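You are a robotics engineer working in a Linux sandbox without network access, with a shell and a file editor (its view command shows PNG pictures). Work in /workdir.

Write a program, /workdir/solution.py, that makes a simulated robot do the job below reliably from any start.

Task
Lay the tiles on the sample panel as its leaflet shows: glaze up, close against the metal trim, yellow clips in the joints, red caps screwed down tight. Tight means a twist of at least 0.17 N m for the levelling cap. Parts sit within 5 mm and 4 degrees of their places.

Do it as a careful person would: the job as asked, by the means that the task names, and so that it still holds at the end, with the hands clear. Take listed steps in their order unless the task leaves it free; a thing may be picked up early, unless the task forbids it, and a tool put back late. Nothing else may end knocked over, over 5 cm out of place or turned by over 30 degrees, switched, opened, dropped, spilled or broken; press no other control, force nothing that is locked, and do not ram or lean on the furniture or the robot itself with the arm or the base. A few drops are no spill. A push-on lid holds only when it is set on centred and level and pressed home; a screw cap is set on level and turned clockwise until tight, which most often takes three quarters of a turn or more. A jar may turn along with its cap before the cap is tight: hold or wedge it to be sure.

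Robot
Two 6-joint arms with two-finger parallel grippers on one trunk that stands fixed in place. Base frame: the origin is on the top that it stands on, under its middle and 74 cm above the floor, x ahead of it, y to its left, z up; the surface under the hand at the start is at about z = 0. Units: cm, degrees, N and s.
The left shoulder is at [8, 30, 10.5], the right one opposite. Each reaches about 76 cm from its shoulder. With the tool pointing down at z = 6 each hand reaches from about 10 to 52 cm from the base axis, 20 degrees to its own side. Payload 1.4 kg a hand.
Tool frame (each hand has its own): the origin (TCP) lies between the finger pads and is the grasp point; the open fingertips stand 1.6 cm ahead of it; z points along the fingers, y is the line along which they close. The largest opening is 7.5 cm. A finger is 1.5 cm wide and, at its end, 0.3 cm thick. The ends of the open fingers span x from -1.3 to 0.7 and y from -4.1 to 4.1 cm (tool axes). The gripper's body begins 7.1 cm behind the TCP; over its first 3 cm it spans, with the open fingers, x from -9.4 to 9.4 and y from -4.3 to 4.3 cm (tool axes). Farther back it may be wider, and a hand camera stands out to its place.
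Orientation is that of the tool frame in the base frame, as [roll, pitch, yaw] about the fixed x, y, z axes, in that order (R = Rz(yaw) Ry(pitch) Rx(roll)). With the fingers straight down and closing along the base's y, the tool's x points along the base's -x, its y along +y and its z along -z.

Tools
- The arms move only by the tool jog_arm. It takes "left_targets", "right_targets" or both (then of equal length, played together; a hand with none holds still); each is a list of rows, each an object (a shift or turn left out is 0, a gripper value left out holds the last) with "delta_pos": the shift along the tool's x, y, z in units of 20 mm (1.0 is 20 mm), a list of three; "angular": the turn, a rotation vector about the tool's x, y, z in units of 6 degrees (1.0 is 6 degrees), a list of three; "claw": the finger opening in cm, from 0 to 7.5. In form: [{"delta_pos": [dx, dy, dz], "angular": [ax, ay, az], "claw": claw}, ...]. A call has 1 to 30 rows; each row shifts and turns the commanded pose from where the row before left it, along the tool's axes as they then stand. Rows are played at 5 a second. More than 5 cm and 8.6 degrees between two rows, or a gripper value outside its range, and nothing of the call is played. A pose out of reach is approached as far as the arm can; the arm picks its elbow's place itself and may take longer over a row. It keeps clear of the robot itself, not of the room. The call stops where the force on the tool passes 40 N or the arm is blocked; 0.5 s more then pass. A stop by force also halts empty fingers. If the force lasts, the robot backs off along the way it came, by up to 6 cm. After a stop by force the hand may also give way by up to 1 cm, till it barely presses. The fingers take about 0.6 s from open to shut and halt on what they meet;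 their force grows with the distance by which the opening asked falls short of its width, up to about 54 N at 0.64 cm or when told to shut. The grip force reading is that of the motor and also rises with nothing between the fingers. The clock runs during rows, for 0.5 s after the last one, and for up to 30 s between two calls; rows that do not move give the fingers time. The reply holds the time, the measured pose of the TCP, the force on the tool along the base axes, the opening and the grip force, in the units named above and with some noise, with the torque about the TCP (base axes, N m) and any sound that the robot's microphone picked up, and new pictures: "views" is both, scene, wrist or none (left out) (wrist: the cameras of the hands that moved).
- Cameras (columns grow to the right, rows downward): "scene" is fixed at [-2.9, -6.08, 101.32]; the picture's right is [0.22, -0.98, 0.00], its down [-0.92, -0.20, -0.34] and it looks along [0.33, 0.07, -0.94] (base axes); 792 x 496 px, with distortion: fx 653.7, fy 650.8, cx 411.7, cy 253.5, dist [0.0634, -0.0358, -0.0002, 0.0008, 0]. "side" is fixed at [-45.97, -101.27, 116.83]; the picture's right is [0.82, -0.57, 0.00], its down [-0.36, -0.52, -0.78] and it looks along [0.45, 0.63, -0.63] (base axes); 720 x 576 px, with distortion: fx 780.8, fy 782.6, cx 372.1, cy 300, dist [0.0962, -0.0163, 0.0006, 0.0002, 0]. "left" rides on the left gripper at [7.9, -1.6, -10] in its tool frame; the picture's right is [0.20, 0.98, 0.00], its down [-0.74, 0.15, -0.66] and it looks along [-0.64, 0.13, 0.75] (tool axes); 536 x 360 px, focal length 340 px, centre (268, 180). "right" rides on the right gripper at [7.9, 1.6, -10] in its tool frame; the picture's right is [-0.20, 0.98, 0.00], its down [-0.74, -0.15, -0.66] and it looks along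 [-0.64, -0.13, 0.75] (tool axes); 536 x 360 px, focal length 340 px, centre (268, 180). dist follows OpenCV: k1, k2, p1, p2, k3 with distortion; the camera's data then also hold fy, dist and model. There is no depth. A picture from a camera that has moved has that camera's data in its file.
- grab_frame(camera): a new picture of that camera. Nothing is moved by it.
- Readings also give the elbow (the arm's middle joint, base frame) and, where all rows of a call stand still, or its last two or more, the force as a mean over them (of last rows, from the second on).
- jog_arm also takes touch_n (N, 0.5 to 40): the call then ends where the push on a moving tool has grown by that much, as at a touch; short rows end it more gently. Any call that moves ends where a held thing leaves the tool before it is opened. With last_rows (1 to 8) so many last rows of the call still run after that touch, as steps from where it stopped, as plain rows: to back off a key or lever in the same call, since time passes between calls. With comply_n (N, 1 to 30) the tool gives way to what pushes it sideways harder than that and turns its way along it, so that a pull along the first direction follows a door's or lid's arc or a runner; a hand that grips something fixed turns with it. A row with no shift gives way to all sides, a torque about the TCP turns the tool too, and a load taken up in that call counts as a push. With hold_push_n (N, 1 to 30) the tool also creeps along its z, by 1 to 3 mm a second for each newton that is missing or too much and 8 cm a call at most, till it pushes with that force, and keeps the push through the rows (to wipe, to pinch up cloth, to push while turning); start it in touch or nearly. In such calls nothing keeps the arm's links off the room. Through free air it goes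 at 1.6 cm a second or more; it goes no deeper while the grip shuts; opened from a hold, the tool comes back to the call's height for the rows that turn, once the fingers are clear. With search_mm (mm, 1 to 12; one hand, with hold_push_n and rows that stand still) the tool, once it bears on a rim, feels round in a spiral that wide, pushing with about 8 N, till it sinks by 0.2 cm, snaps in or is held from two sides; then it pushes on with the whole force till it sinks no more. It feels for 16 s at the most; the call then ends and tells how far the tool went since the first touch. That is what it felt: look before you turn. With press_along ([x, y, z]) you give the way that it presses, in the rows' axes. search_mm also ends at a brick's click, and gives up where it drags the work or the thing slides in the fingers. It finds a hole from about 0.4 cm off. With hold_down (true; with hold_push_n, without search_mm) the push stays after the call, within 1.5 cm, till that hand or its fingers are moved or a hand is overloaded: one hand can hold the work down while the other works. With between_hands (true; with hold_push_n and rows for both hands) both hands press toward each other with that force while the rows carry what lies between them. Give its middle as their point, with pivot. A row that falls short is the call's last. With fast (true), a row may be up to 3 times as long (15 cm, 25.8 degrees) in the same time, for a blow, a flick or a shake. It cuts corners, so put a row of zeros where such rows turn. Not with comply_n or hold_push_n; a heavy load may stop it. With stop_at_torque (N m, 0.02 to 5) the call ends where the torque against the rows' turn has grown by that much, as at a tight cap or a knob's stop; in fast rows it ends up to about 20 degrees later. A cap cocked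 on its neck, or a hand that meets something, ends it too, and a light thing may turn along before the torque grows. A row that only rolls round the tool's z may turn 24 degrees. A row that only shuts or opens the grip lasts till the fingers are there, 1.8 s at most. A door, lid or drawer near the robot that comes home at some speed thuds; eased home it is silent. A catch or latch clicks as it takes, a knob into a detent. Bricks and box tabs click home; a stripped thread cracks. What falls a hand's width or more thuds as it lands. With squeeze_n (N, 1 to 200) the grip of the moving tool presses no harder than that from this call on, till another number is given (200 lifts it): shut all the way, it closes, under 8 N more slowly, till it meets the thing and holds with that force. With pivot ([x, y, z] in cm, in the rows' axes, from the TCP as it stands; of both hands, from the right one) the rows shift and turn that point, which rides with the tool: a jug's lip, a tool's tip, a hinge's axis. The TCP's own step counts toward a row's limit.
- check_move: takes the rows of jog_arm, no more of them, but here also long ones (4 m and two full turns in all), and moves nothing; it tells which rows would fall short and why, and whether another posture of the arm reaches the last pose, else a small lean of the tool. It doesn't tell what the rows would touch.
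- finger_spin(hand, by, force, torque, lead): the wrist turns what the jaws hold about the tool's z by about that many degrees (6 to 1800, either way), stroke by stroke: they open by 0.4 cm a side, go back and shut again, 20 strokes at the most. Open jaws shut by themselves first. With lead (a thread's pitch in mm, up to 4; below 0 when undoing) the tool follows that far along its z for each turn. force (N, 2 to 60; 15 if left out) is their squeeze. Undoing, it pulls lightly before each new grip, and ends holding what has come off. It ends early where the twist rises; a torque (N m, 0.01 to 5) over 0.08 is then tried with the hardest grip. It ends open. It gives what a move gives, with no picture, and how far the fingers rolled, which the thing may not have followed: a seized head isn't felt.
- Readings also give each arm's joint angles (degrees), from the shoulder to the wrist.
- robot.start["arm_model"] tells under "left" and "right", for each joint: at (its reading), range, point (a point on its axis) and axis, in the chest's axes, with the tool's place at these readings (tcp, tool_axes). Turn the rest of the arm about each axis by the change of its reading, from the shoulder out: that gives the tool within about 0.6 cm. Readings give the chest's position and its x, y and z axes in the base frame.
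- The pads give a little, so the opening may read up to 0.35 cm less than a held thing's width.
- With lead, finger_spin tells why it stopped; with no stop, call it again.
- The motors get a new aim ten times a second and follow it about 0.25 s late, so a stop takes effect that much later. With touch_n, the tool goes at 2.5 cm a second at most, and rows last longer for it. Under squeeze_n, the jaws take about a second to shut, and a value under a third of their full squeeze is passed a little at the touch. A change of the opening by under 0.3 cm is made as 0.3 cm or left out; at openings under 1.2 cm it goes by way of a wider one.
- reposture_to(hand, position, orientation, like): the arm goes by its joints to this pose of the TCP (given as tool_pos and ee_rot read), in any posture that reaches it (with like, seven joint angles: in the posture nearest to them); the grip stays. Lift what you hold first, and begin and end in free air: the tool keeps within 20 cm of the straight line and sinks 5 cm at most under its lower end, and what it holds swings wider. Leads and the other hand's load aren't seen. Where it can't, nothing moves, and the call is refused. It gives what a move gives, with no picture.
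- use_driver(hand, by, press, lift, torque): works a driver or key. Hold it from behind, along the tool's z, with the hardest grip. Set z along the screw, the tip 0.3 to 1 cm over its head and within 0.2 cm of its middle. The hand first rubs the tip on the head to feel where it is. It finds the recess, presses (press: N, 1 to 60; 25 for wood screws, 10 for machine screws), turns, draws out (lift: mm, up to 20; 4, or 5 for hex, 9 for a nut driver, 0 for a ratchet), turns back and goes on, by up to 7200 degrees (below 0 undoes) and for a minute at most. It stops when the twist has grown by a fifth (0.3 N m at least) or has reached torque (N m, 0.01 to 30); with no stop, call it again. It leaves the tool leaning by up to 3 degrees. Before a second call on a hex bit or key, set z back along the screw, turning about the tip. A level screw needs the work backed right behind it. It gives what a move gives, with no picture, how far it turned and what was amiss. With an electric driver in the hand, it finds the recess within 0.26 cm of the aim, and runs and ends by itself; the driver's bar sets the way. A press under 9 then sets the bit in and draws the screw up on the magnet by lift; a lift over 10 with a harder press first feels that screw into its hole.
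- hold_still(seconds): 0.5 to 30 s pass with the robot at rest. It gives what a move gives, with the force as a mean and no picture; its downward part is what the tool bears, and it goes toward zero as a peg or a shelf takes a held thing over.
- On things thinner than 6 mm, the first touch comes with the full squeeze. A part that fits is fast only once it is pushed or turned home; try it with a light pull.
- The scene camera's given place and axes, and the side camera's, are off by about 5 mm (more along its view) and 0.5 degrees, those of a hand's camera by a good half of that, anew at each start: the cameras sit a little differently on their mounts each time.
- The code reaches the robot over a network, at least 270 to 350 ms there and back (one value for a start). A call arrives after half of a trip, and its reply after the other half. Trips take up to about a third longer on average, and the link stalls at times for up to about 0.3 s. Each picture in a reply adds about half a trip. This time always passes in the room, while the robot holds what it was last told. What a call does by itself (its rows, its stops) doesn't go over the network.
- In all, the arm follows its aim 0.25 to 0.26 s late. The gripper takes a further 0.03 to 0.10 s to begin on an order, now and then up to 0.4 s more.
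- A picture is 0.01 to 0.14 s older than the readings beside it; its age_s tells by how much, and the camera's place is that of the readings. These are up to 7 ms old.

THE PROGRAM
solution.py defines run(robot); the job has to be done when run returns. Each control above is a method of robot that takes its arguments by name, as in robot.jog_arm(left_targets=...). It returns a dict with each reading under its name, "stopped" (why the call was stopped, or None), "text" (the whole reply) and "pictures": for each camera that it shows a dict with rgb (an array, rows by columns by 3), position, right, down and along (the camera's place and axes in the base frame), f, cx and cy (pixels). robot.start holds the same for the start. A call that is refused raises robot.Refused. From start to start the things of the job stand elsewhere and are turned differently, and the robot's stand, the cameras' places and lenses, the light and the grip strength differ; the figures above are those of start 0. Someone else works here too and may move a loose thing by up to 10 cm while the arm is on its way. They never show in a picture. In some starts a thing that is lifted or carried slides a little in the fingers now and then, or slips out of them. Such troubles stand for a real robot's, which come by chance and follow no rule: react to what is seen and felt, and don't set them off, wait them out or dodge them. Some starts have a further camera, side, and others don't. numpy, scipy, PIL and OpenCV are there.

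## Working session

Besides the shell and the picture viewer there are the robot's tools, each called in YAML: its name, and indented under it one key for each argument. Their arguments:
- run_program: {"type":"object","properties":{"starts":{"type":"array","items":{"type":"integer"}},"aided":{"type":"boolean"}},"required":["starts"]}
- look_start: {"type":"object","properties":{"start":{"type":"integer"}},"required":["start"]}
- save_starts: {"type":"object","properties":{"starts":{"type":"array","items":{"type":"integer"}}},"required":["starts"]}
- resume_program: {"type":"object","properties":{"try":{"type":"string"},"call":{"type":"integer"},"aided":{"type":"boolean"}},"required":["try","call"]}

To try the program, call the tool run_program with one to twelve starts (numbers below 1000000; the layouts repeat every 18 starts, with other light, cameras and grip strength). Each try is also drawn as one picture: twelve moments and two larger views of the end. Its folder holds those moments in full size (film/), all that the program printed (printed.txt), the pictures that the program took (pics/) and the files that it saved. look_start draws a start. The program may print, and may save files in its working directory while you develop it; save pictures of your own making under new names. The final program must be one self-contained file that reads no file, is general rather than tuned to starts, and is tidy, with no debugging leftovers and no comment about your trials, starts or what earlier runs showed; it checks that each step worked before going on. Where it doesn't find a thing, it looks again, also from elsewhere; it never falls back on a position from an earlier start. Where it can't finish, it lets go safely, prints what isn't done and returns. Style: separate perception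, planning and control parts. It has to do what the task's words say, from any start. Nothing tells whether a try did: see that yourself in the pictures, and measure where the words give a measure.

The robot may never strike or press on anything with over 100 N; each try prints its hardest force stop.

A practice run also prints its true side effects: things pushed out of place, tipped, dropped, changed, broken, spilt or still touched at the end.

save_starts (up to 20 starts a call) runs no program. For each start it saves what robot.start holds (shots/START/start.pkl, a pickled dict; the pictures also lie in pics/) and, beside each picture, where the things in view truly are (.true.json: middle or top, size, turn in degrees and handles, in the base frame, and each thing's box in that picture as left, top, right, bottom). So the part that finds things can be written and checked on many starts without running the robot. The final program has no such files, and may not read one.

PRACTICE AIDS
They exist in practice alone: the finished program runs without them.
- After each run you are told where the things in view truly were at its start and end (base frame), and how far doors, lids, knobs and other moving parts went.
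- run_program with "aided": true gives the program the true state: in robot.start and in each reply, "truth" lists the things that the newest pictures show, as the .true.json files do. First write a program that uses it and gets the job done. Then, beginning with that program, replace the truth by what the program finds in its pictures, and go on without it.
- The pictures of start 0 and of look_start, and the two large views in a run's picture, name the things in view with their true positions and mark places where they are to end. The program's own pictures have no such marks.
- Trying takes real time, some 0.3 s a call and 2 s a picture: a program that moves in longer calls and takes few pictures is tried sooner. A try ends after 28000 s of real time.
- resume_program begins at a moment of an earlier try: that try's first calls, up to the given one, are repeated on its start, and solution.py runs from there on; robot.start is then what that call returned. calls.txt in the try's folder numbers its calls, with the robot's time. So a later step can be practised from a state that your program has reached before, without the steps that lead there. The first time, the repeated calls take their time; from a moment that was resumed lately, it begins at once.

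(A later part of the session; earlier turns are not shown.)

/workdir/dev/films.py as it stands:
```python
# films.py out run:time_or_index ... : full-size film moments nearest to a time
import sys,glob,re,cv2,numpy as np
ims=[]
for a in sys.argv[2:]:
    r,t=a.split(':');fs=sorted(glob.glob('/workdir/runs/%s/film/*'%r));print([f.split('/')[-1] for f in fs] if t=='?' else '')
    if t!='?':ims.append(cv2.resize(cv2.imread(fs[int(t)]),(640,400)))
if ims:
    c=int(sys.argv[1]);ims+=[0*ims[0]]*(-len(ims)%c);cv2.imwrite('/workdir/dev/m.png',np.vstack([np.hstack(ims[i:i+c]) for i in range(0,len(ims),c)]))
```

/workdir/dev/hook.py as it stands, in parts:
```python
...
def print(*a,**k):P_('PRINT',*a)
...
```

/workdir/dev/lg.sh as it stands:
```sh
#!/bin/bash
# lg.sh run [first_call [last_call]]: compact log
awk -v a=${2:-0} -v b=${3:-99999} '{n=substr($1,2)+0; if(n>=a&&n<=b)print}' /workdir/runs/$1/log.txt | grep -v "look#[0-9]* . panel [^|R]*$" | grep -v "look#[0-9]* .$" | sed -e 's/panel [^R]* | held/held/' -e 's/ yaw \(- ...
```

```bash
cd /workdir && echo "--10"; W=170 dev/lg.sh 023_start10 405 480; python dev/hist.py 023_start10 380 520; echo "--1"; W=170 dev/lg.sh 023_start1 335 470; python dev/hist.py 023_start1 330 470
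```

```text
--10
[406 783] look#90 l held 52/79 d [-0.04 0.01 0.09 -0.39 1.47 0.02] est-true [0.05 -0.12 -0.09] true [-5.3 -4.9 9.7] yaw 87 tilt 2
[412 793] relax lag [0.06 0.01 -0.05 -0.22 -0.19 0.12] F [-1.0, 0.1, 2.3] load at [-5.14 -4.5 5.11]
[417 804] locate cap sd [0.01 0.02 0.04] 93/123 d [-0.08 -0.04] est-true [-0.07 -0.03 -0.07] true [-5.2 -4.6 6.7] 88 ERR [-0.09 -0.03 0.8] 80.4
[447 902] STOP stopped in row 5 (left hand): the torque grew by the amount asked; the commanded pose is now the measured one
[455 916] relax lag [0.68 0.01 -0.06 0.35 -1.59 0.79] F [-0.5, 0.5, 0.1] load at [-5.25 -4.56 4.61]
[456 917] strain from 67 to 51 turned 1124 peak 0.44
[458 918] look#92 l panel 19/30 REJ corr [0.02 -0. -0.02 0.02 -0.05 0.02]
[458 918] locate cap sd [inf inf inf] 47/86 d [-0.11 -0.02] est-true [-0.08 -0.05 -0.09] true [-5.3 -4.6 5.8] 63 ERR [-0.09 -0.03 0.] 80.4
[458 918] PRINT Setback: the cap of row 1, left is not seen where it was laid.
[458 918] relax lag [0.05 0.03 -0.01 0.14 0.02 -0.3] F [1.2, -0.4, 0.0] load at [-5.28 -4.6 4.59]
[463 928] scan ca(25,3,0.9) ca(24,-10,0.9) ca?(42,15,4.3) ca(14,-9,0.1)
[465 934] look#93 l panel 14/15 REJ corr [0.02 -0. -0.02 0.02 -0.04 0.01]
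[467 937] look#94 l panel 28/53 REJ corr [0. -0. -0. 0. -0.01 0.]
[469 942] look#95 l panel 54/101 REJ corr [0. -0. -0. 0. -0. 0.]
[469 942] take cap left [24.71 2.99 0.9] lean -0 w 2.5
[471 947] measure cap True 100/107 d [-0.11 0.05 0.01 -0.04 -0.06 -1.24] est-true [-0.01 0.02 0.01] true [-22.4 -17. 2.4] -137 tilt 0
[476 954] look#97 l held 76/81 d [-0.06 0.01 0.01 -0.12 0.9 -0.03] est-true [-0.07 -0.06 -0.07] true [-22.3 -16.9 3.5] -137
[478 959] PRINT Setback: the cap is not seen in the hand.
[478 959] relax lag [0.02 -0.05 -0.19 -0.15 0.05 0.06] F [0.0, -0.3, -0.2] load at [-5.2 -4.52 8.29]
380 T3R(0.2 0.3 0) c1L(0.1 0.1 0)
381 c1R(0.2 0 0)
386 T3L(0 0 0) T3R(0.1 0.3 0)
388 T3L(-0.1 0 0)
411 c1L(0.1 0.1 0 tilt1)
412 T2L(0.2 -0.1 1 tilt1) T1L(0.1 0 0 tilt1) c1L(0.1 0.1 0 tilt3)
414 T2L(0.2 0 1) T1L(0.1 0 0) c1L(0.1 0 0)
419 T2L(0.2 -0.1 2) c1L(0.1 0 1 tilt1)
420 T2L(0.1 -0.1 2) c1L(0.1 0 -3 tilt1)
421 c2L(0.3 0 1) c1L(0.1 0 -2)
424 c1L(0.1 0 -1 tilt1)
425 T2L(0.1 0 2) c2L(0.2 0 1) c1L(0.1 0 -3 tilt1)
426 c1L(0.1 0 -2)
429 c1L(0.1 0 -3 tilt1)
430 c1L(0.1 0 -3)
433 c1L(0.2 0 -1 tilt1)
434 c1L(0.1 0 -3 tilt1)
435 c1L(0.1 0 -2)
438 c1L(0.2 0 -1 tilt1)
439 T2L(0.1 -0.1 2) T1L(0.1 0 0 tilt1) c1L(0.1 0 -3 tilt1)
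440 T1L(0.1 0 0) c1L(0.1 0 -2)
442 c1L(0.1 0 -1)
443 T2L(0 0 2) T1L(0 0 0) c1L(0 0 -3 tilt1)
444 c1L(0 0 -2)
446 c1L(0.1 0 -2 tilt1)
447 T2L(0 -0.1 2) c2L(0 0 1) c1L(0.1 0 -2)
448 T2L(-0.1 0 1 tilt1) T1L(0 0 -1 tilt1) c1L(0.1 0 -3 tilt1)
449 T2L(-0.1 0 0 tilt1) T1R(0.1 0.2 0) c2L(0 0 0) c1L(0 0 -4 tilt1)
450 T2L(-0.1 0 0 tilt2) T1L(0 0 -1 tilt2) c1L(0.1 0 -4 tilt2)
451 T3L(0 0 0)
454 T1L(0 -0.1 -1 tilt2) c2R(0.2 0 0)
455 T2L(0 0 1 tilt1) T1L(0 0 0 tilt1) c1L(0.1 0 -3 tilt1)
457 T2L(0 0 1) T1L(0 0 0) c1L(0 0 -3)
END T1L(0 -0.1 0) T1R(0.1 0.1 0) T2L(0 -0.1 1) T2R(0.2 -0.3 0) T3L(0 0 0) T3R(0.1 0.3 0) c1L(0.1 -0.1 -3) c1R(0.2 -0.1 0) c2L(0 -0.1 0) c2R(0.2 -0.1 0)
--1
[336 644] relax lag [0.1 0. -0.39 0.06 -0.43 -0.3] F [0.9, 0.3, 1.8] load at [-14.33 -23.7 3.77]
[341 651] locate white tile sd [0.02 0.02 0.02] 60/60 d [-0.06 -0.] est-true [-0.03 -0.25 -0.02] true [-14.4 -23.4 3.9] -90 ERR [-1.3 -0.82] -0.1
[344 657] advance short -0.13 lag [0.59 0.08 -0.44 -0.1 -0.31 0.09] F [-1.4, 0.3, 0.9]
[347 661] locate white tile sd [0.02 0.02 0.02] 59/59 d [-0.19 -0.] est-true [-0.02 -0.35 -0.02] true [-13.3 -23.3 3.9] -88 ERR [-0.19 -0.82] 1.7
[351 669] advance short -0.10 lag [0.71 0.04 -0.53 -0.14 -0.35 -0.04] F [-1.3, -0.4, 0.4]
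[354 674] locate white tile sd [0.03 0.02 0.02] 44/60 d [0.15 0.] est-true [-0.08 -0.35 -0.02] true [-12.9 -23.3 3.9] -90 ERR [0.15 -0.82] -0.4
[356 678] locate white tile sd [0.02 0.03 0.02] 44/71 d [0.05 -0.1] est-true [-0.04 -0.45 -0.02] true [-12.9 -23.3 3.9] -90 ERR [0.19 -0.92] -0.5
[359 685] advance short -0.06 lag [0.16 0.49 -0.4 0.23 -0.02 0.18] F [-0.3, -1.0, 0.2]
[362 688] locate white tile sd [0.02 0.03 0.02] 43/78 d [-0.05 -0.25] est-true [0.02 0.02 -0.02] true [-13. -23.1 3.9] -91 ERR [0.15 -0.25] -0.6
[365 695] advance short 0.04 lag [-0.03 0.5 -0.43 0. 0.34 0.17] F [-1.4, -2.7, 1.5]
[368 699] locate white tile sd [0.02 0.02 0.02] 45/75 d [0.02 -0.18] est-true [0.04 -0.21 -0.02] true [-13. -22.8 3.9] -91 ERR [0.17 -0.18] -0.7
[368 699] == checkpoint white tile of row 3, right
[370 703] detect cap [19.62 -2.98 0.97] tilt 29 est-true [0.05 0.08 0.08] true [-28.3 -27.5 2.2] yaw -148 tilt 29
[372 706] detect cap [19.7 -2.9 0.75] tilt 29 est-true [0.11 0.23 -0.14] true [-28.3 -27.5 2.2] yaw -148 tilt 29
[372 706] detect cap [23.45 -9.7 0.89] tilt 0 est-true [0.08 0.08 -0.01] true [-23.8 -34.2 2.4] 8
[374 710] detect cap [8.1 -9.64 0.04] tilt 0 est-true [0.24 0.26 0.04] true [-39.3 -34.3 1.5] -79
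[375 718] take cap left [21.79 7.22 0.91] lean -0 w 2.5
[377 723] measure cap True 90/107 d [-0.17 0.04 0.01 0.02 -0.05 -0.83] est-true [-0.04 0.05 0.02] true [-25.5 -17.2 2.4] 87 tilt 0
[382 731] look#86 l held 69/80 d [-0.13 -0.02 -0.12 0.18 0.27 0.01] est-true [-0.08 -0.01 0.06] true [-25.4 -17.1 3.4] yaw 87 tilt 1
[384 735] look#87 l panel 15/24 REJ corr [0.03 -0.01 0.1 -0.17 -0.03 0.] | held 60/78 d [0.01 0.02 0.05 -0.09 2.08 0.] est-true [0.06 0.17 -0.19] true [-5.2 -4.8 9.8] yaw
[390 745] relax lag [0.1 -0.06 0.05 -0.48 -0.25 -0.39] F [0.8, 1.1, -0.2] load at [-5.19 -4.61 5.1]
[394 754] locate cap sd [0.01 0.03 0.04] 93/118 d [0.04 -0.06] est-true [0.03 0.05 0.03] true [-5.2 -4.7 6.7] 130 ERR [0. -0.05 0.9] -20.8
[442 916] PRINT Setback: the cap of row 1, left does not become tight.
[442 916] relax lag [0.31 -0.17 0.25 -0.2 -0.51 -0.65] F [0.6, 0.2, -0.5] load at [-5.28 -4.65 4.33]
[447 926] scan ca(20,-3,0.8) ca(23,-10,0.9) ca(8,-10,0.0)
[449 933] locate cap sd [inf inf inf] 46/102 d [-0.39 0.36] est-true [0.04 0.01 0.06] true [-5.6 -4.3 6.6] yaw 149 tilt 3 ERR [0. -0.05 0.] -20.8
[449 933] PRINT Setback: the cap of row 1, left is not seen where it was laid.
[449 933] relax lag [-0.18 -0.18 -0.24 0.04 0.5 -0.02] F [-0.6, -0.2, 1.2] load at [-4.88 -4.18 5.06]
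[454 943] scan ca?(42,20,4.3) ca(20,-3,0.8) ca(23,-10,0.9) ca(8,-10,0.0)
[456 948] look#90 l panel 14/16 REJ corr [-0.03 0.03 -0.14 0.13 0.01 -0.16]
[456 948] detect cap [41.32 20.24 5.08] tilt 4 est-true [-0.13 0.11 -0.03] true [-5.6 -4.3 6.6] yaw 149 tilt 3
[458 954] locate cap sd [0.01 0.03 0.04] 93/120 d [0.12 -0.05] est-true [-0.01 0.06 0.04] true [-5.6 -4.3 6.6] yaw 149 tilt 3 ERR [-0.52 0.36 0.82] 3.2
333 T3R(-1.3 -0.3 0 tilt1)
335 T3R(-1.2 -0.5 0 tilt2)
336 T3R(-1.2 -0.5 0 tilt1)
338 T3R(-1.2 -0.5 0)
343 T3R(-0.6 -0.4 1)
344 T3R(-0.1 -0.4 2)
349 T3R(0 -0.4 1) c2R(0.1 0 1)
350 T3R(0.1 -0.4 1)
351 T3R(0.3 -0.4 0) T2R(0.2 0 1) c2R(0.3 0 0) c2L(0.3 0 2)
359 T3R(0.2 -0.2 -1)
364 T3R(0.2 0 -1)
365 T3R(0.2 0.1 -1) c2L(0.3 0 1)
389 c1L(0.1 -0.1 0 tilt1)
390 c2L(0.3 0 2)
392 c1L(0.1 -0.1 0)
396 c1L(0.2 -0.1 0)
397 T1L(0 0 0 tilt2) T2L(0.1 0.1 2 tilt4) c2L(0.2 0 2) c1L(0 0 -3 tilt1)
398 T1L(0 0 0) c1L(0.1 0 -1 tilt2)
401 c1L(0.1 0 -1 tilt1)
402 T1L(0.1 -0.2 0 tilt5) c1L(0 -0.1 -8 tilt2)
403 T1L(0.1 -0.2 0 tilt4) c1L(0.1 -0.1 -7 tilt1)
407 c1L(0.1 -0.1 -6 tilt1)
408 T3L(-0.2 -0.1 3) T2L(-0.4 0.2 4 tilt4) c2L(-0.1 0 3) c1L(-0.2 0.1 -45 tilt1)
409 T1L(0.1 -0.2 0 tilt3) c1L(-0.1 0.1 -43 tilt3)
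412 c1L(-0.1 0.1 -40 tilt3)
413 T3L(-0.4 -0.1 3) T3R(0.2 0.1 0) T1L(0.1 -0.4 0 tilt2) c2L(-0.2 0 3) c1L(-0.3 0 -35 tilt1)
414 T1L(0.1 -0.4 0 tilt3) c1L(-0.2 0.1 -35 tilt3)
416 T1L(0.1 -0.3 0 tilt2) T2L(-0.5 0.2 5 tilt4) c1L(-0.1 0.1 -28 tilt1)
417 T1L(0.1 -0.4 0 tilt3) T2L(-0.4 0.2 4 tilt4) c1L(-0.3 0.1 -27)
418 c1L(-0.2 0.1 -27 tilt3)
420 c1L(-0.1 0.1 -28 tilt2)
421 T1L(0.1 -0.4 0 tilt2) c1L(-0.3 0.2 -27 tilt1)
422 T1L(0.1 -0.4 0 tilt3) c1L(-0.2 0.2 -27 tilt3)
425 T2L(-0.4 0.2 5 tilt4) c1L(-0.1 0.2 -28 tilt2)
426 T1R(0.1 -0.2 0) T1L(0 -0.4 0 tilt2) T2L(-0.5 0.2 5 tilt4) c1L(-0.4 -0.1 -26)
427 T1L(0 -0.4 0 tilt3) c1L(-0.3 0 -27 tilt3)
430 T1L(0.1 -0.4 0 tilt3) c1L(-0.1 0 -29 tilt2)
431 T1L(0.1 -0.5 0 tilt2) c1L(-0.4 0.1 -23 tilt1)
432 T1L(0.1 -0.4 0 tilt3) c1L(-0.3 0.1 -23 tilt3)
435 c1L(0 0.2 -26 tilt2)
436 T1L(0.1 -0.5 0 tilt2) c1L(-0.4 0 -24 tilt1)
437 T1L(0.1 -0.5 0 tilt3) c1L(-0.3 0 -24 tilt3)
440 T1L(0.1 -0.4 0 tilt3) c1L(-0.1 0 -25 tilt1)
441 T1L(0.1 -0.5 0 tilt2) c1L(-0.4 0.3 -23 tilt1)
442 T1L(0.1 -0.5 0 tilt3) c1L(-0.3 0.3 -23 tilt3)
443 c1L(-0.4 0.3 -23 tilt3)
444 c1L(-0.3 0.3 -23 tilt3)
460 T1L(0.1 -0.5 0 tilt2) c1L(-0.3 0.3 -23 tilt1)
461 T1L(0.1 -0.5 0 tilt6) T2L(-0.5 0.3 5 tilt4) c1L(-0.6 0.2 -21 tilt2)
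462 T1L(0 -0.5 0 tilt3) c1L(-0.4 0.2 -20 tilt3)
466 T1L(0.1 -0.5 0 tilt3) c1L(-0.4 0.2 -21 tilt1)
467 T3L(-0.4 -0.1 4) T1L(0.1 -0.5 0 tilt6) c1L(-0.6 0.6 -21 tilt1)
468 T1L(0.1 -0.5 0 tilt3) c1L(-0.6 0.6 -20 tilt4)
470 c1L(-0.5 0.6 -20 tilt4)
END T1L(-0.3 -0.7 0) T1R(0 -0.4 0) T2L(-0.6 0.5 5 tilt4) T2R(0.1 -0.1 1) T3L(-1.5 -0.2 -1) T3R(0.1 0 0) c1L(0.1 -0.5 -64 tilt1) c1R(0.1 0 0) c2L(-0.9 -0.1 2) c2R(0.2 -0.1 -1)
```

```bash
cd /workdir && python dev/tr.py runs/023_start1 384 409 | cut -c1-230; python - <<'E'
import pickle
for run,a,b in(('023_start1',384,410),('023_start10',406,426)):
  T=pickle.load(open('/workdir/runs/%s/trace.pkl'%run,'rb'))
  for n,c,k,r,cm in T:
    if a<=n<=b:
        th=r.get('truth') or []
        if isinstance(th,dict):th=th.get('things',[])
        caps=[t for t in th if 'cap' in t['name'] and t['centre'][2]>4]
        print(n,[(t['centre'],t['yaw'],t['tilt']) for t in caps], r.get('sound') or '')
E
```

```text
384 grab_frame {'camera': 'left'}
385 jog_ar l 3   t 737.5 [41.74, 19.47, 10.8] [180.0, 7.9, 160.6] lag [ 0.05 -0.    0.13] [-0.3 -0.2  0.1] F [1.8, -0.6, 1.0] T [0.01, -0.01, 0.01] w 2.53 59.0 
386 jog_ar l 1   t 738.5 [41.73, 19.48, 10.76] [180.0, 7.8, 160.6] lag [ 0.07 -0.03  0.29] [-0.4 -0.5 -0.1] F [-0.6, 0.3, -0.2] T [0.02, -0.02, 0.01] w 2.53 58.8 
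387 jog_ar l 1   t 739.6 [41.8, 19.43, 11.0] [179.9, 8.4, 160.6] lag [ 0.02 -0.01  0.2 ] [-0.3 -0.2 -0.4] F [1.4, -1.0, 0.0] T [-0.04, 0.02, -0.03] w 2.53 58.9 
388 jog_ar l 6   t 741.6 [41.77, 19.34, 9.86] [179.9, 8.5, 160.5] lag [0.05 0.08 0.19] [-0.3 -0.1 -0.3] F [0.5, 0.5, 0.1] T [-0.01, 0.0, -0.03] w 2.53 58.8 
389 jog_ar l 5   t 743.5 [41.77, 19.46, 9.23] [179.9, 8.4, 160.6] lag [ 0.05 -0.04  0.08] [-0.3 -0.2 -0.4] F [0.9, -0.6, 0.1] T [0.01, -0.01, 0.02] w 2.53 58.5 
390 jog_ar l 5   t 745.3 [41.72, 19.48, 8.52] [179.8, 8.3, 160.6] lag [ 0.1  -0.06  0.05] [-0.5 -0.3 -0.4] F [0.8, 1.1, -0.2] T [0.02, 0.04, 0.03] w 2.53 58.9 
391 jog_ar l 1   t 746.3 [41.7, 19.5, 8.5] [179.8, 8.3, 160.6] lag [ 0.02 -0.02  0.02] [-0.  0. -0.] F [-1.0, 0.7, -0.1] T [-0.02, -0.01, -0.01] w 2.53 59.0 
392 jog_ar l 1  4.3 t 747.6 [41.7, 19.5, 8.5] [179.8, 8.3, 160.6] lag [ 0.02 -0.02  0.02] [0. 0. 0.] F [0.8, -0.6, -0.3] T [-0.04, -0.03, 0.02] w 4.32 0.0 
393 jog_ar l 24   t 753.8 [42.08, 19.54, 9.69] [-174.6, -1.0, -89.9] lag [ 0.01  0.07 -0.3 ] [-0.   0.1  0.2] F [0.1, -0.4, 0.1] T [0.0, 0.03, -0.01] w 4.32 0.1 
394 grab_frame {'camera': 'left'}
395 jog_ar l 2  4.3 t 755.7 [42.1, 19.77, 8.94] [-174.7, -0.9, -89.6] lag [-0.   -0.03 -0.11] [ 0.2 -0.1 -0.3] F [-1.6, 0.1, -0.4] T [-0.01, -0.02, 0.05] w 4.32 0.0 
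396 jog_ar l 1  0.0 t 756.9 [42.13, 19.7, 8.94] [-174.5, -0.9, -89.7] lag [-0.03  0.04 -0.11] [ 0.2  0.1 -0.2] F [0.4, 0.4, 1.1] T [0.01, 0.0, -0.01] w 2.58 58.9 
397 jog_ar l 26 {'stop_at_torque': 0.14}  t 767.4 [41.79, 19.42, 8.71] [174.9, 2.6, 91.4] lag [ 0.12 -0.06 -0.32] [ 0.2  0.1 -1.6] F [0.2, -0.5, 4.0] T [0.05, 0.02, 0.06] w 2.55 58.6 
398 jog_ar l 1  4.3 t 768.6 [41.78, 19.46, 8.42] [175.0, 2.5, 90.4] lag [ 0.13 -0.1  -0.03] [ 0.1  0.  -0.6] F [-0.4, 0.0, 0.5] T [0.01, 0.0, 0.03] w 4.26 0.0 
399 jog_ar l 26  4.3 t 774.7 [42.0, 19.72, 8.4] [-175.0, -0.6, -90.1] lag [ 0.09 -0.    0.26] [-0.  -0.4  0. ] F [1.6, -0.6, 0.3] T [0.02, 0.0, 0.0] w 4.26 0.1 
400 jog_ar l 1   t 775.7 [42.04, 19.71, 8.57] [-175.0, -0.6, -89.9] lag [0.14 0.02 0.41] [-0.2 -0.8  0. ] F [-0.2, 0.0, -0.4] T [0.04, -0.02, -0.04] w 4.26 0.0 
401 jog_ar l 1  0.0 t 777.0 [42.09, 19.74, 8.61] [-174.9, -0.6, -89.6] lag [ 0.09 -0.01  0.37] [-0.2 -0.7 -0.3] F [0.0, 0.8, -0.2] T [-0.02, 0.04, 0.0] w 2.58 59.4 
402 jog_ar l 26 {'stop_at_torque': 0.14}  t 785.4 [41.85, 19.44, 8.51] [175.2, 2.9, 91.2] lag [ 0.15 -0.07  0.05] [ 0.4 -0.5 -1.2] F [0.8, -0.3, 2.1] T [0.07, 0.08, 0.05] w 2.58 59.4 
403 jog_ar l 1  4.3 t 786.7 [41.85, 19.47, 8.36] [175.0, 2.7, 90.7] lag [ 0.15 -0.1   0.2 ] [ 0.2 -0.3 -0.7] F [1.2, 0.0, 0.3] T [-0.04, 0.05, -0.01] w 4.28 0.1 
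404 jog_ar l 26  4.3 t 792.7 [42.07, 19.89, 8.52] [-174.5, -0.7, -89.7] lag [ 0.11 -0.16  0.31] [-0.1 -0.3 -0.2] F [0.1, 0.4, 0.6] T [0.01, -0.01, 0.0] w 4.28 0.1 
405 jog_ar l 1   t 793.8 [41.97, 19.73, 8.63] [-174.6, -0.6, -89.8] lag [ 0.23 -0.15  0.27] [-0.2 -0.2 -0.3] F [-1.4, 0.6, -0.2] T [-0.01, -0.02, 0.02] w 4.28 0.1 
406 jog_ar l 1   t 794.8 [42.03, 19.74, 8.63] [-174.6, -0.6, -89.8] lag [ 0.27 -0.16  0.24] [-0.3 -0.2 -0.4] F [-0.9, 0.8, -0.3] T [-0.01, 0.01, 0.01] w 4.28 0.0 
407 jog_ar l 1  0.0 t 796.5 [42.01, 19.73, 8.65] [-174.6, -0.6, -89.8] lag [ 0.29 -0.15  0.22] [-0.3 -0.2 -0.4] F [1.0, -0.1, 0.0] T [-0.01, -0.02, 0.0] w 2.6 58.9 
408 jog_ar l 26 {'stop_at_torque': 0.14}  t 802.6 [41.59, 19.32, 8.37] [175.8, 2.4, 90.8] lag [ 0.53 -0.1   0.08] [-0.3 -1.  -1.1] F [0.3, -0.3, 0.9] T [0.05, 0.07, 0.01] w 2.6 59.3 
409 jog_ar l 1  4.3 t 803.8 [41.77, 19.31, 8.29] [175.4, 2.7, 90.3] lag [ 0.35 -0.09  0.16] [ 0.  -0.6 -0.6] F [0.4, 1.2, 0.8] T [0.04, 0.0, 0.04] w 4.3 0.1 
384 [([41.9, 20.0, 9.8], 129.0, 1)] 
385 [([41.8, 20.0, 9.0], 130.0, 3)] 
386 [([41.8, 20.0, 9.0], 130.0, 3)] 
387 [([41.9, 20.0, 9.2], 130.0, 3)] 
388 [([41.9, 20.0, 8.1], 130.0, 3)] 
389 [([41.9, 20.0, 7.5], 130.0, 3)] 
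390 [([41.9, 20.1, 6.8], 130.0, 3)] 
391 [([41.9, 20.1, 6.8], 130.0, 3)] 
392 [([41.9, 20.1, 6.7], 130.0, 0)] 
393 [([41.9, 20.1, 6.7], 130.0, 0)] 
394 [([41.9, 20.1, 6.7], 130.0, 0)] 
395 [([41.9, 20.1, 6.7], 130.0, 0)] 
396 [([42.0, 20.1, 6.7], 130.0, 0)] 
397 [([41.8, 20.2, 6.6], -49.0, 1)] 
398 [([41.9, 20.2, 6.6], -47.0, 2)] 
399 [([41.9, 20.2, 6.6], -47.0, 2)] 
400 [([41.9, 20.2, 6.6], -47.0, 2)] 
401 [([41.9, 20.2, 6.6], -47.0, 1)] 
402 [([41.8, 20.1, 6.7], 134.0, 2)] 
403 [([41.9, 20.1, 6.7], 136.0, 1)] 
404 [([41.9, 20.1, 6.7], 136.0, 1)] 
405 [([41.9, 20.1, 6.7], 136.0, 1)] 
406 [([41.9, 20.1, 6.7], 136.0, 1)] 
407 [([41.9, 20.1, 6.7], 136.0, 1)] 
408 [([41.6, 20.3, 6.6], -44.0, 1)] 
409 [([41.7, 20.3, 6.6], -42.0, 3)] 
410 [([41.7, 20.3, 6.6], -42.0, 3)] 
406 [([41.8, 14.9, 9.7], 87.0, 2)] 
407 [([41.9, 15.4, 9.0], 87.0, 3)] 
408 [([41.9, 15.4, 9.0], 88.0, 3)] 
409 [([42.0, 15.3, 9.0], 88.0, 3)] 
410 [([42.0, 15.4, 7.9], 88.0, 3)] 
411 [([42.0, 15.4, 7.2], 88.0, 3)] 
412 [([42.0, 15.4, 6.7], 88.0, 3)] 
413 [([41.9, 15.4, 6.7], 88.0, 3)] 
414 [([41.9, 15.2, 6.7], 88.0, 0)] 
415 [([41.9, 15.2, 6.7], 88.0, 0)] 
416 [([41.9, 15.2, 6.7], 88.0, 0)] 
417 [([41.9, 15.2, 6.7], 88.0, 0)] 
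418 [([41.9, 15.2, 6.7], 88.0, 0)] 
419 [([41.9, 15.2, 6.7], 89.0, 1)] 
420 [([42.0, 15.3, 6.5], -90.0, 1)] 
421 [([41.9, 15.2, 6.5], -89.0, 0)] 
422 [([41.9, 15.2, 6.5], -89.0, 0)] 
423 [([41.9, 15.2, 6.5], -89.0, 0)] 
424 [([42.0, 15.2, 6.5], -89.0, 1)] 
425 [([41.8, 15.2, 6.4], 92.0, 1)] 
426 [([41.9, 15.2, 6.4], 93.0, 0)] 
```

```bash
cd /workdir && python - <<'E'
import pickle,numpy as np
for run,a,b,xy in(('023_start1',388,416,(41.9,20)),):
  T=pickle.load(open('/workdir/runs/%s/trace.pkl'%run,'rb'))
  for n,c,k,r,cm in T:
    if a<=n<=b:
        th=r.get('truth') or []
        if isinstance(th,dict):th=th.get('things',[])
        near=[t for t in th if np.hypot(t['centre'][0]-xy[0],t['centre'][1]-xy[1])<4.5]
        print(n,[(t['name'][:5],t['centre'],t['yaw'],t['tilt']) for t in near])
    if n==397:print(r['text'][:1500]);print(near)
E
python dev/films.py 2 023_start1:? 2>/dev/null; ls runs/023_start1/film | head -20
```

```text
388 [('green', [44.6, 17.2, 3.9], 90.0, 0), ('white', [39.4, 17.3, 4.4], -88.0, 4), ('level', [41.9, 20.1, 5.1], 90.0, 0), ('level', [41.9, 20.0, 8.1], 130.0, 3)]
389 [('green', [44.6, 17.2, 3.9], 90.0, 0), ('white', [39.4, 17.3, 4.4], -88.0, 4), ('level', [41.9, 20.1, 5.1], 90.0, 1), ('level', [41.9, 20.0, 7.5], 130.0, 3)]
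390 [('green', [44.6, 17.2, 3.9], 90.0, 0), ('white', [39.4, 17.3, 4.4], -88.0, 4), ('level', [41.9, 20.1, 5.1], 90.0, 1), ('level', [41.9, 20.1, 6.8], 130.0, 3)]
391 [('green', [44.6, 17.2, 3.9], 90.0, 0), ('white', [39.4, 17.3, 4.4], -88.0, 4), ('level', [41.9, 20.1, 5.1], 90.0, 1), ('level', [41.9, 20.1, 6.8], 130.0, 3)]
392 [('green', [44.6, 17.2, 3.9], 90.0, 0), ('white', [39.4, 17.3, 4.4], -88.0, 4), ('level', [41.9, 20.1, 5.1], 90.0, 0), ('level', [41.9, 20.1, 6.7], 130.0, 0)]
393 [('green', [44.6, 17.2, 3.9], 90.0, 0), ('white', [39.4, 17.3, 4.4], -88.0, 4), ('level', [41.9, 20.1, 5.1], 90.0, 0), ('level', [41.9, 20.1, 6.7], 130.0, 0)]
394 [('green', [44.6, 17.2, 3.9], 90.0, 0), ('white', [39.4, 17.3, 4.4], -88.0, 4), ('level', [41.9, 20.1, 5.1], 90.0, 0), ('level', [41.9, 20.1, 6.7], 130.0, 0)]
395 [('green', [44.6, 17.2, 3.9], 90.0, 0), ('white', [39.4, 17.3, 4.4], -88.0, 4), ('level', [41.9, 20.1, 5.1], 90.0, 0), ('level', [41.9, 20.1, 6.7], 130.0, 0)]
396 [('green', [44.6, 17.2, 3.9], 90.0, 0), ('white', [39.4, 17.3, 4.4], -88.0, 4), ('level', [42.0, 20.1, 5.1], 90.0, 0), ('level', [42.0, 20.1, 6.7], 130.0, 0)]
397 [('green', [44.5, 17.2, 3.9], 90.0, 2), ('white', [39.3, 17.3, 4.4], -88.0, 4), ('level', [41.8, 20.2, 5.2], 87.0, 1), ('level', [41.8, 20.2, 6.6], -49.0, 1)]
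time: 767.4
left_tool_pos: [41.79, 19.42, 8.71]
left_ee_rot: [174.9, 2.6, 91.4]
left_ft_force: [0.2, -0.5, 4.0]
left_torque: [0.05, 0.02, 0.06]
left_grip_width: 2.55
left_grasp_force: 58.6
left_joint angles: [22.5, 20.9, 0.0, 88.2, 65.2, 89.7, -66.0]
left_elbow: [16.5, 25.61, 35.22]
right_tool_pos: [16.96, -51.43, 22.04]
right_ee_rot: [179.7, 37.9, 117.6]
right_ft_force: [0.8, -0.5, 0.0]
right_torque: [0.03, -0.04, -0.05]
right_grip_width: 7.5
right_grasp_force: 0.1
right_joint angles: [-63.3, -28.1, 0.0, 108.7, 61.5, 89.2, -0.7]
right_elbow: [1.3, -20.72, 33.82]
left joints allow a turn about the tool's z of: [50.0, -190.0]
chest position: [-0.0, -0.01, 10.5]
chest axes: [[1.0, 0.0, 0.0], [0.0, 1.0, 0.0], [0.0, 0.0, 1.0]]
[{'name': 'green brick tile', 'centre': [44.5, 17.2, 3.9], 'size': [15.0, 5.0, 0.9], 'yaw': 90.0, 'tilt': 2, 'foot_top_z': [3.4, 4.4]}, {'name': 'white brick tile', 'centre': [39.3, 17.3, 4.4], 'size': [15.0, 5.0, 0.9], 'yaw': -88.0, 'tilt': 4, 'foot_top_z': [3.4, 5.3]}, {'name': 'levelling clip', 'centre': [41.8, 20.2, 5.2], 'size': [2.4, 3.6, 4.0], 'yaw': 87.0, 'tilt': 1, 'foot_top_z': [3.2, 7.2]}, {'name': 'levelling cap', 'centre': [41.8, 20.2, 6.6], 'size': [3.7, 3.7, 3.0], 'yaw': -49.0, 'tilt': 1, 'foot_top_z': [5.1, 8.2]}]
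398 [('green', [44.5, 17.2, 3.9], 90.0, 0), ('white', [39.3, 17.3, 4.4], -88.0, 4), ('level', [41.9, 20.2, 5.2], 89.0, 2), ('level', [41.9, 20.2, 6.6], -47.0, 2)]
399 [('green', [44.5, 17.2, 3.9], 90.0, 0), ('white', [39.3, 17.3, 4.4], -88.0, 4), ('level', [41.9, 20.2, 5.2], 89.0, 2), ('level', [41.9, 20.2, 6.6], -47.0, 2)]
400 [('green', [44.5, 17.2, 3.9], 90.0, 0), ('white', [39.3, 17.3, 4.4], -88.0, 4), ('level', [41.9, 20.2, 5.2], 89.0, 2), ('level', [41.9, 20.2, 6.6], -47.0, 2)]
401 [('green', [44.5, 17.2, 3.9], 90.0, 0), ('white', [39.3, 17.3, 4.4], -88.0, 4), ('level', [41.9, 20.2, 5.2], 89.0, 1), ('level', [41.9, 20.2, 6.6], -47.0, 1)]
402 [('green', [44.6, 17.0, 4.0], 90.0, 5), ('white', [39.3, 17.3, 4.4], -88.0, 4), ('level', [41.8, 20.1, 5.4], 82.0, 2), ('level', [41.8, 20.1, 6.7], 134.0, 2)]
403 [('green', [44.6, 17.0, 4.0], 90.0, 4), ('white', [39.3, 17.3, 4.4], -88.0, 4), ('level', [41.9, 20.1, 5.4], 83.0, 1), ('level', [41.9, 20.1, 6.7], 136.0, 1)]
404 [('green', [44.6, 17.0, 4.0], 90.0, 4), ('white', [39.3, 17.3, 4.4], -88.0, 4), ('level', [41.9, 20.1, 5.4], 83.0, 1), ('level', [41.9, 20.1, 6.7], 136.0, 1)]
405 [('green', [44.6, 17.0, 4.0], 90.0, 4), ('white', [39.3, 17.3, 4.4], -88.0, 4), ('level', [41.9, 20.1, 5.4], 83.0, 1), ('level', [41.9, 20.1, 6.7], 136.0, 1)]
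406 [('green', [44.6, 17.0, 4.0], 90.0, 4), ('white', [39.3, 17.3, 4.4], -88.0, 4), ('level', [41.9, 20.1, 5.4], 83.0, 1), ('level', [41.9, 20.1, 6.7], 136.0, 1)]
407 [('green', [44.6, 17.0, 4.0], 90.0, 4), ('white', [39.3, 17.3, 4.4], -88.0, 4), ('level', [41.9, 20.1, 5.4], 84.0, 1), ('level', [41.9, 20.1, 6.7], 136.0, 1)]
408 [('green', [44.6, 17.0, 4.0], 90.0, 4), ('white', [38.8, 17.4, 4.4], -86.0, 4), ('level', [41.6, 20.3, 5.4], 45.0, 1), ('level', [41.6, 20.3, 6.6], -44.0, 1)]
409 [('green', [44.6, 17.0, 4.0], 90.0, 3), ('white', [38.8, 17.4, 4.4], -86.0, 4), ('level', [41.7, 20.3, 5.4], 47.0, 3), ('level', [41.7, 20.3, 6.6], -42.0, 3)]
410 [('green', [44.6, 17.0, 4.0], 90.0, 3), ('white', [38.8, 17.4, 4.4], -86.0, 4), ('level', [41.7, 20.3, 5.4], 47.0, 3), ('level', [41.7, 20.3, 6.6], -42.0, 3)]
411 [('green', [44.6, 17.0, 4.0], 90.0, 3), ('white', [38.8, 17.4, 4.4], -86.0, 4), ('level', [41.7, 20.3, 5.4], 47.0, 3), ('level', [41.7, 20.3, 6.6], -42.0, 3)]
412 [('green', [44.6, 17.0, 4.0], 90.0, 3), ('white', [38.8, 17.4, 4.4], -86.0, 4), ('level', [41.7, 20.3, 5.4], 50.0, 3), ('level', [41.7, 20.4, 6.6], -39.0, 3)]
413 [('green', [44.6, 16.8, 4.1], 90.0, 2), ('white', [38.8, 17.4, 4.4], -86.0, 4), ('level', [41.5, 20.2, 5.4], -125.0, 1), ('level', [41.5, 20.2, 6.6], 143.0, 1)]
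414 [('green', [44.6, 16.8, 4.0], 90.0, 3), ('white', [38.8, 17.4, 4.4], -86.0, 4), ('level', [41.6, 20.3, 5.4], -125.0, 3), ('level', [41.7, 20.3, 6.6], 143.0, 3)]
415 [('green', [44.6, 16.8, 4.0], 90.0, 3), ('white', [38.8, 17.4, 4.4], -86.0, 4), ('level', [41.6, 20.3, 5.4], -125.0, 3), ('level', [41.7, 20.3, 6.6], 143.0, 3)]
416 [('green', [44.6, 16.9, 4.0], 90.0, 2), ('white', [38.7, 17.4, 4.4], -85.0, 4), ('level', [41.7, 20.3, 5.4], -118.0, 1), ('level', [41.7, 20.3, 6.6], 150.0, 1)]
['00_0s.png', '01_55s.png', '02_110s.png', '03_181s.png', '04_290s.png', '05_447s.png', '06_616s.png', '07_810s.png', '08_943s.png', '09_1140s.png', '10_1355s.png', '11_1520s.png']
00_0s.png
01_55s.png
02_110s.png
03_181s.png
04_290s.png
05_447s.png
06_616s.png
07_810s.png
08_943s.png
09_1140s.png
10_1355s.png
11_1520s.png
```

```bash
cd /workdir && python dev/hist.py 023_start1 0 260 | grep -n "T2L" | head -12; grep -n checkpoint runs/023_start1/log.txt | head -8
```

```text
32:153 T2L(-1.3 0.2 -1 tilt2)
33:155 T2L(-1.2 0.1 0 tilt2)
34:156 T2L(-1.2 0.1 0 tilt1)
35:158 T2L(-1.2 0.2 0 tilt1)
36:159 T2L(-1.2 0.2 0 tilt4)
37:164 T2L(-0.2 0.1 2 tilt4)
38:165 T2L(0 0.1 3 tilt4)
56:255 T2L(0.1 0.1 2 tilt4) c2L(0.3 -0.1 0)
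57:END T1L(-0.3 -0.7 0) T1R(0 -0.4 0) T2L(-0.6 0.5 5 tilt4) T2R(0.1 -0.1 1) T3L(-1.5 -0.2 -1) T3R(0.1 0 0) c1L(0.1 -0.5 -64 tilt1) c1R(0.1 0 0) c2L(-0.9 -0.1 2) c2R(0.2 -0.1 -1)
8:[16 45] == checkpoint prepared
25:[49 104] == checkpoint green tile of row 1, left
45:[87 175] == checkpoint white tile of row 1, right
65:[120 240] == checkpoint clip of row 1, left
76:[145 286] == checkpoint clip of row 1, right
90:[170 330] == checkpoint white tile of row 2, left
125:[234 447] == checkpoint green tile of row 2, right
136:[258 493] == checkpoint clip of row 2, left
```

```bash
cd /workdir && W=230 dev/lg.sh 023_start1 146 171; python - <<'E'
import pickle,numpy as np
for run,a,b,xy in(('023_start1',146,160,(38,17)),):
  T=pickle.load(open('/workdir/runs/%s/trace.pkl'%run,'rb'))
  for n,c,k,r,cm in T:
    if a<=n<=b:
        th=r.get('truth') or []
        if isinstance(th,dict):th=th.get('things',[])
        near=[t for t in th if 'white' in t['name'] and t['centre'][1]>10]
        print(n,[(t['centre'],t['yaw'],t['tilt']) for t in near],r.get('left_tool_pos'),r.get('left_ee_rot'))
E
grep -o "look#[0-9]*" runs/023_start1/log.txt | sed -n 1,1p; awk '{n=substr($1,2)+0; if(n>=146&&n<=171)print}' runs/023_start1/log.txt | grep look | cut -c1-150
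```

```text
[147 290] measure white tile True 103/103 d [-0.43 -1. 0.38 0.15 -0.07 0.29] est-true [-0.24 -0.74 0.33] true [-17.5 -42.8 2.2] -90 tilt 0
[152 298] look#35 l | held 62/68 d [-0.32 0.02 -0.08 -0.72 0.57 -0.33] est-true [-0.21 -1.03 0.56] true [-17.6 -42.6 2.6] yaw -90 tilt 1
[154 303] look#36 l panel 78/114 REJ corr [-0. -0.01 0.01 -0.05 0.02 -0.] | held 57/66 d [-0.01 -0.01 -0.03 -0.38 -0.51 0.3] est-true [-0.06 -0.8 -0.07] true [-9.2 -7.4 5.2] yaw -91 tilt 2
[157 308] relax lag [0.39 -0.3 -0.93 -0.56 -0.33 -0.45] F [-1.2, -0.5, 5.2] load at [-9.14 -8.2 4.07]
[162 315] locate white tile sd [0.02 0.02 0.02] 40/59 d [0.29 0.] est-true [0.22 -0.73 -0.52] true [-9.1 -7.4 4.4] yaw -90 tilt 4 ERR [-1.05 -0.6] -2.8
[165 321] advance short -0.01 lag [0.48 -0.03 -0.03 0.12 -0.51 -0.18] F [-1.6, 0.6, 0.0]
[168 326] locate white tile sd [0.03 0.02 0.02] 51/62 d [0.15 -0.] est-true [0.22 -0.63 -0.51] true [-7.9 -7.5 4.4] yaw -87 tilt 4 ERR [0.15 -0.6] 0.1
[170 330] locate white tile sd [0.02 0.03 0.02] 64/82 d [0.09 0.63] est-true [0.31 -0.01 -0.51] true [-7.9 -7.5 4.4] yaw -87 tilt 4 ERR [0.24 0.02] -0.1
[170 330] == checkpoint white tile of row 2, left
[170 330] take green tile left [30.38 36.63 1.7] lean -0 w 5.0
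146 [] [28.86, -17.49, 8.08] [177.2, 29.9, 88.6]
147 [] None None
148 [] [28.25, -19.63, 6.42] [177.8, 29.6, 89.4]
149 [] [28.21, -20.22, 4.94] [177.8, 29.5, 89.4]
150 [] [28.19, -20.29, 4.98] [177.6, 29.6, 89.5]
151 [] [28.16, -20.04, 5.48] [178.1, 28.7, 89.8]
152 [] None None
153 [([37.9, 17.4, 5.2], -91.0, 2)] [38.02, 16.77, 6.97] [175.5, 26.3, 87.9]
154 [([37.9, 17.4, 5.2], -91.0, 2)] None None
155 [([38.0, 17.3, 5.0], -90.0, 2)] [38.08, 16.76, 6.71] [175.6, 26.3, 88.0]
156 [([38.0, 17.3, 5.0], -90.0, 1)] [38.1, 16.68, 6.58] [175.5, 26.0, 88.0]
157 [([38.0, 17.3, 4.8], -90.0, 1)] [38.13, 16.75, 6.37] [175.4, 26.0, 88.0]
158 [([38.0, 17.4, 4.7], -90.0, 1)] [38.1, 16.82, 6.45] [175.3, 25.8, 88.0]
159 [([38.0, 17.4, 4.4], -90.0, 4)] [38.14, 16.75, 6.43] [175.3, 26.1, 88.0]
160 [([38.0, 17.4, 4.4], -90.0, 4)] [38.02, 16.93, 7.85] [176.0, 25.9, 88.3]
look#0
[147 290] look#34 l
[152 298] look#35 l | held 62/68 d [-0.32 0.02 -0.08 -0.72 0.57 -0.33] est-true [-0.21 -1.03 0.56] true [-17.6 -42.6 2.6] yaw -90 tilt 1
[154 303] look#36 l panel 78/114 REJ corr [-0. -0.01 0.01 -0.05 0.02 -0.] | held 57/66 d [-0.01 -0.01 -0.03 -0.38 -0.51 0.3] est-true [-0.06 -0.8 -0.0
[162 315] look#37 l panel 150/156 corr [0.03 0.01 0.02 -0.03 -0.16 0.06]
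[168 326] look#38 l panel 197/209 corr [-0.02 0.04 -0.04 0.11 0.05 0.08]
[170 330] look#39 l panel 189/193 corr [0.01 -0.06 0.03 -0.13 0.01 -0.22]
```

```bash
cd /workdir && echo "--3"; W=190 dev/lg.sh 023_start3 270 320 | grep -v "scan\|relax"; python dev/hist.py 023_start3 270 320 | cut -c1-150; echo "--6"; W=190 dev/lg.sh 023_start6 245 275| grep -v "scan\|relax"; W=190 dev/lg.sh 023_start6 520 530| grep -v "scan\|relax"; echo "--13";  W=190 dev/lg.sh 023_start13 70 106| grep -v "scan\|relax"
```

```text
--3
[274 534] look#61 l | held 55/74 d [0.04 0.01 -0.36 -0.32 -0.12 0.13] est-true [-0.19 0.44 0.09] true [-30.1 13.8 3.5] yaw 63 tilt 14
[276 540] look#62 l held 68/75 d [0.09 0.02 -0.09 0.15 -0.73 -0.14] est-true [-0.07 0.06 0.2] true [-13.1 -10.3 6.8] yaw -90 tilt 1
[284 554] locate clip sd [0.02 0.02 0.02] 72/86 d [-0.03 -0.05] est-true [-0.01 0.05 0.03] true [-13.1 -10.7 5.1] -90 ERR [-2.63 -0.05] 0.4
[288 562] advance short 0.04 lag [0.49 -0.1 0.2 -0.49 -0.56 0.24] F [-1.1, 0.1, 0.4]
[291 567] locate clip sd [inf inf inf] 31/60 d [0.12 0.04] est-true [-0.06 0.09 0.03] true [-10.3 -10.7 5.1] -90 ERR [0. -0.05] 0.4
[291 567] PRINT Setback: the clip of row 2, left is not seen where it was laid.
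[301 592] take clip left [12.75 12.67 -0.] lean -0 w 0.2
[303 596] measure clip True 75/92 d [-0.48 -0.06 0.07 0.13 -0.1 -0.94] est-true [-0.12 -0.32 0.07] true [-34.7 -12.2 2.] -143 tilt 0
[308 604] look#69 l | held 58/75 d [0.17 -0. -0.35 -0.44 -0.14 -0.03] est-true [0.01 -0.19 0.36] true [-34.7 -12.2 3.3] yaw -144 tilt 1
[310 608] look#70 l held 58/77 d [0.02 0.02 -0.04 0.26 -0.57 -0.11] est-true [-0.05 0.09 0.2] true [-13. -10.6 6.7] yaw -91 tilt 1
[318 621] locate clip sd [inf inf inf] 38/80 d [0.19 -0.04] est-true [0.21 0.06 -0.17] true [-13.1 -10.7 5.3] yaw -90 tilt 6 ERR [-2.6 -0.] 0.0
[318 621] PRINT Setback: the clip of row 2, left is not seen where it was laid.
277 c2L(-2.5 0.2 0)
278 c2L(-2.5 -0.1 0 tilt8)
280 c2L(-2.5 -0.3 0 tilt8)
281 c2L(-2.5 -0.1 0)
286 c2L(0.2 -0.1 0)
287 T2L(0.2 0 1) c2L(0.3 -0.1 0) c1L(0.2 0 0)
311 c2L(-2.4 0.3 0)
312 c2L(0.3 -0.1 0) c2L(-2.4 0.3 0 tilt1)
313 c2L(0.3 -0.1 0) c2L(-2.4 0.3 0 tilt1)
314 c2L(0.3 -0.1 0) c2L(-2.3 -0.1 0 tilt1)
315 c2L(0.3 -0.1 0) c2L(-2.5 -0.1 0 tilt6)
316 c2L(0.3 -0.1 0) c2L(-2.5 -0.1 0 tilt6)
317 c2L(0.3 -0.1 0) c2L(-2.5 -0.1 0 tilt6)
318 c2L(0.3 -0.1 0) c2L(-2.5 -0.1 0 tilt6)
319 c2L(0.3 -0.1 0) c2L(-2.5 -0.1 0 tilt6)
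320 c2L(0.3 -0.1 0) c2L(-2.5 -0.1 0 tilt6)
END T1L(0.1 0 0) T1R(0 0 0) T2L(0.2 0 1) T2R(0.1 0 1) c1L(0.2 0 0) c1R(0 0 0) c2L(-2.5 -0.1 0 tilt6)
--6
[249 493] look#55 l | held 71/74 d [0.03 0.02 -0.19 -0.17 -0.53 -0.26] est-true [-0.08 -0.56 0.35] true [-34.3 -9.8 3.2] yaw -180 tilt 1
[251 498] look#56 l held 74/74 d [0.04 0.01 -0.07 0.03 0.03 0.22] est-true [-0.04 0.05 0.07] true [-13.3 -25.5 6.3] yaw 90 tilt 2
[259 511] locate clip sd [inf inf inf] 31/79 d [0.56 -0.2] est-true [0.18 -0.2 -0.07] true [-12.7 -25.9 5.2] yaw 90 tilt 8 ERR [-2.6 0.] 0.0
[259 511] PRINT Setback: the clip of row 2, right is not seen where it was laid.
[265 530] detect clip [34.26 -6.33 3.41] tilt 7 est-true [-0.05 0.07 0.2] true [-12.7 -25.9 5.2] yaw 90 tilt 8
[266 536] take clip left [34.26 -6.33 3.41] lean 10 w 0.2
[268 543] measure clip False 57/99 d [0.01 -0.39 -0.27 6.52 1.14 -0.23] est-true [0.01 -0.55 -0.06] true [-12.7 -25.9 5.2] yaw 90 tilt 8 tilt 0
[268 543] PRINT Setback: the clip is not where it was.
[275 563] detect clip [34.29 -6.33 3.37] tilt 7 est-true [-0.02 0.07 0.16] true [-12.7 -25.9 5.2] yaw 90 tilt 8
[520 1109] strain from 31 to 16 turned 1120 peak 0.40
[522 1110] locate cap sd [inf inf inf] 46/91 d [-0.02 0.01] est-true [0.15 0.05 -0.] true [-5.3 -19.9 5.8] -69 ERR [0.05 0.04 0.] -40.9
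[522 1110] PRINT Setback: the cap of row 1, right is not seen where it was laid.
[529 1129] detect cap [41.71 -0.19 4.35] tilt 0 est-true [0.06 0.01 0.05] true [-5.3 -19.9 5.8] -69
--13
[70 140] advance short 0.07 lag [0.99 0.01 -0.47 -0.34 -1.37 -0.22] F [-3.2, 0.6, 1.1]
[73 144] locate white tile sd [0.02 0.02 0.02] 48/58 d [-0.06 0.] est-true [-0.09 -0.23 -0.01] true [-2.5 -23.4 3.9] -90 ERR [-0.06 -0.8] 0.1
[75 148] locate white tile sd [0.02 0.03 0.02] 92/92 d [-0.02 0.15] est-true [-0.11 -0.08 -0.01] true [-2.5 -23.4 3.9] -90 ERR [-0.08 -0.65] 0.0
[79 156] advance short 0.43 lag [-0.13 1.88 -0.11 2.96 1.07 0.41] F [2.1, -4.0, -0.3]
[82 161] locate white tile sd [0.02 0.03 0.02] 93/93 d [0.01 -0.2] est-true [-0.1 -0.06 -0.01] true [-2.5 -23.4 3.9] -90 ERR [-0.07 -0.63] -0.0
[85 167] advance short 0.59 lag [0.12 1.65 0.03 2.49 0.14 0.31] F [1.2, -4.7, -0.6]
[88 172] locate white tile sd [0.02 0.03 0.02] 92/92 d [0. -0.24] est-true [-0.1 -0.06 -0.01] true [-2.5 -23.4 3.9] -90 ERR [-0.07 -0.63] 0.1
[91 178] advance short 0.66 lag [0.11 1.62 0.17 2.51 0.54 0.39] F [2.9, -4.0, -0.3]
[94 182] locate white tile sd [0.02 0.03 0.02] 91/91 d [-0. -0.22] est-true [-0.1 -0.07 -0.01] true [-2.5 -23.4 3.9] -90 ERR [-0.07 -0.64] -0.0
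[97 189] advance short 0.64 lag [0.18 1.67 0.07 2.19 0.28 0.49] F [1.0, -3.2, -0.8]
[100 194] locate white tile sd [0.02 0.03 0.02] 91/91 d [0. -0.23] est-true [-0.09 -0.07 -0.01] true [-2.5 -23.4 3.9] -90 ERR [-0.06 -0.64] -0.0
[103 200] advance short 1.13 lag [0.17 1.81 0.29 2.49 -0.05 0.31] F [-0.6, -2.9, -0.8]
[104 203] PRINT Setback: the white tile of row 1, right does not come to its place.
```

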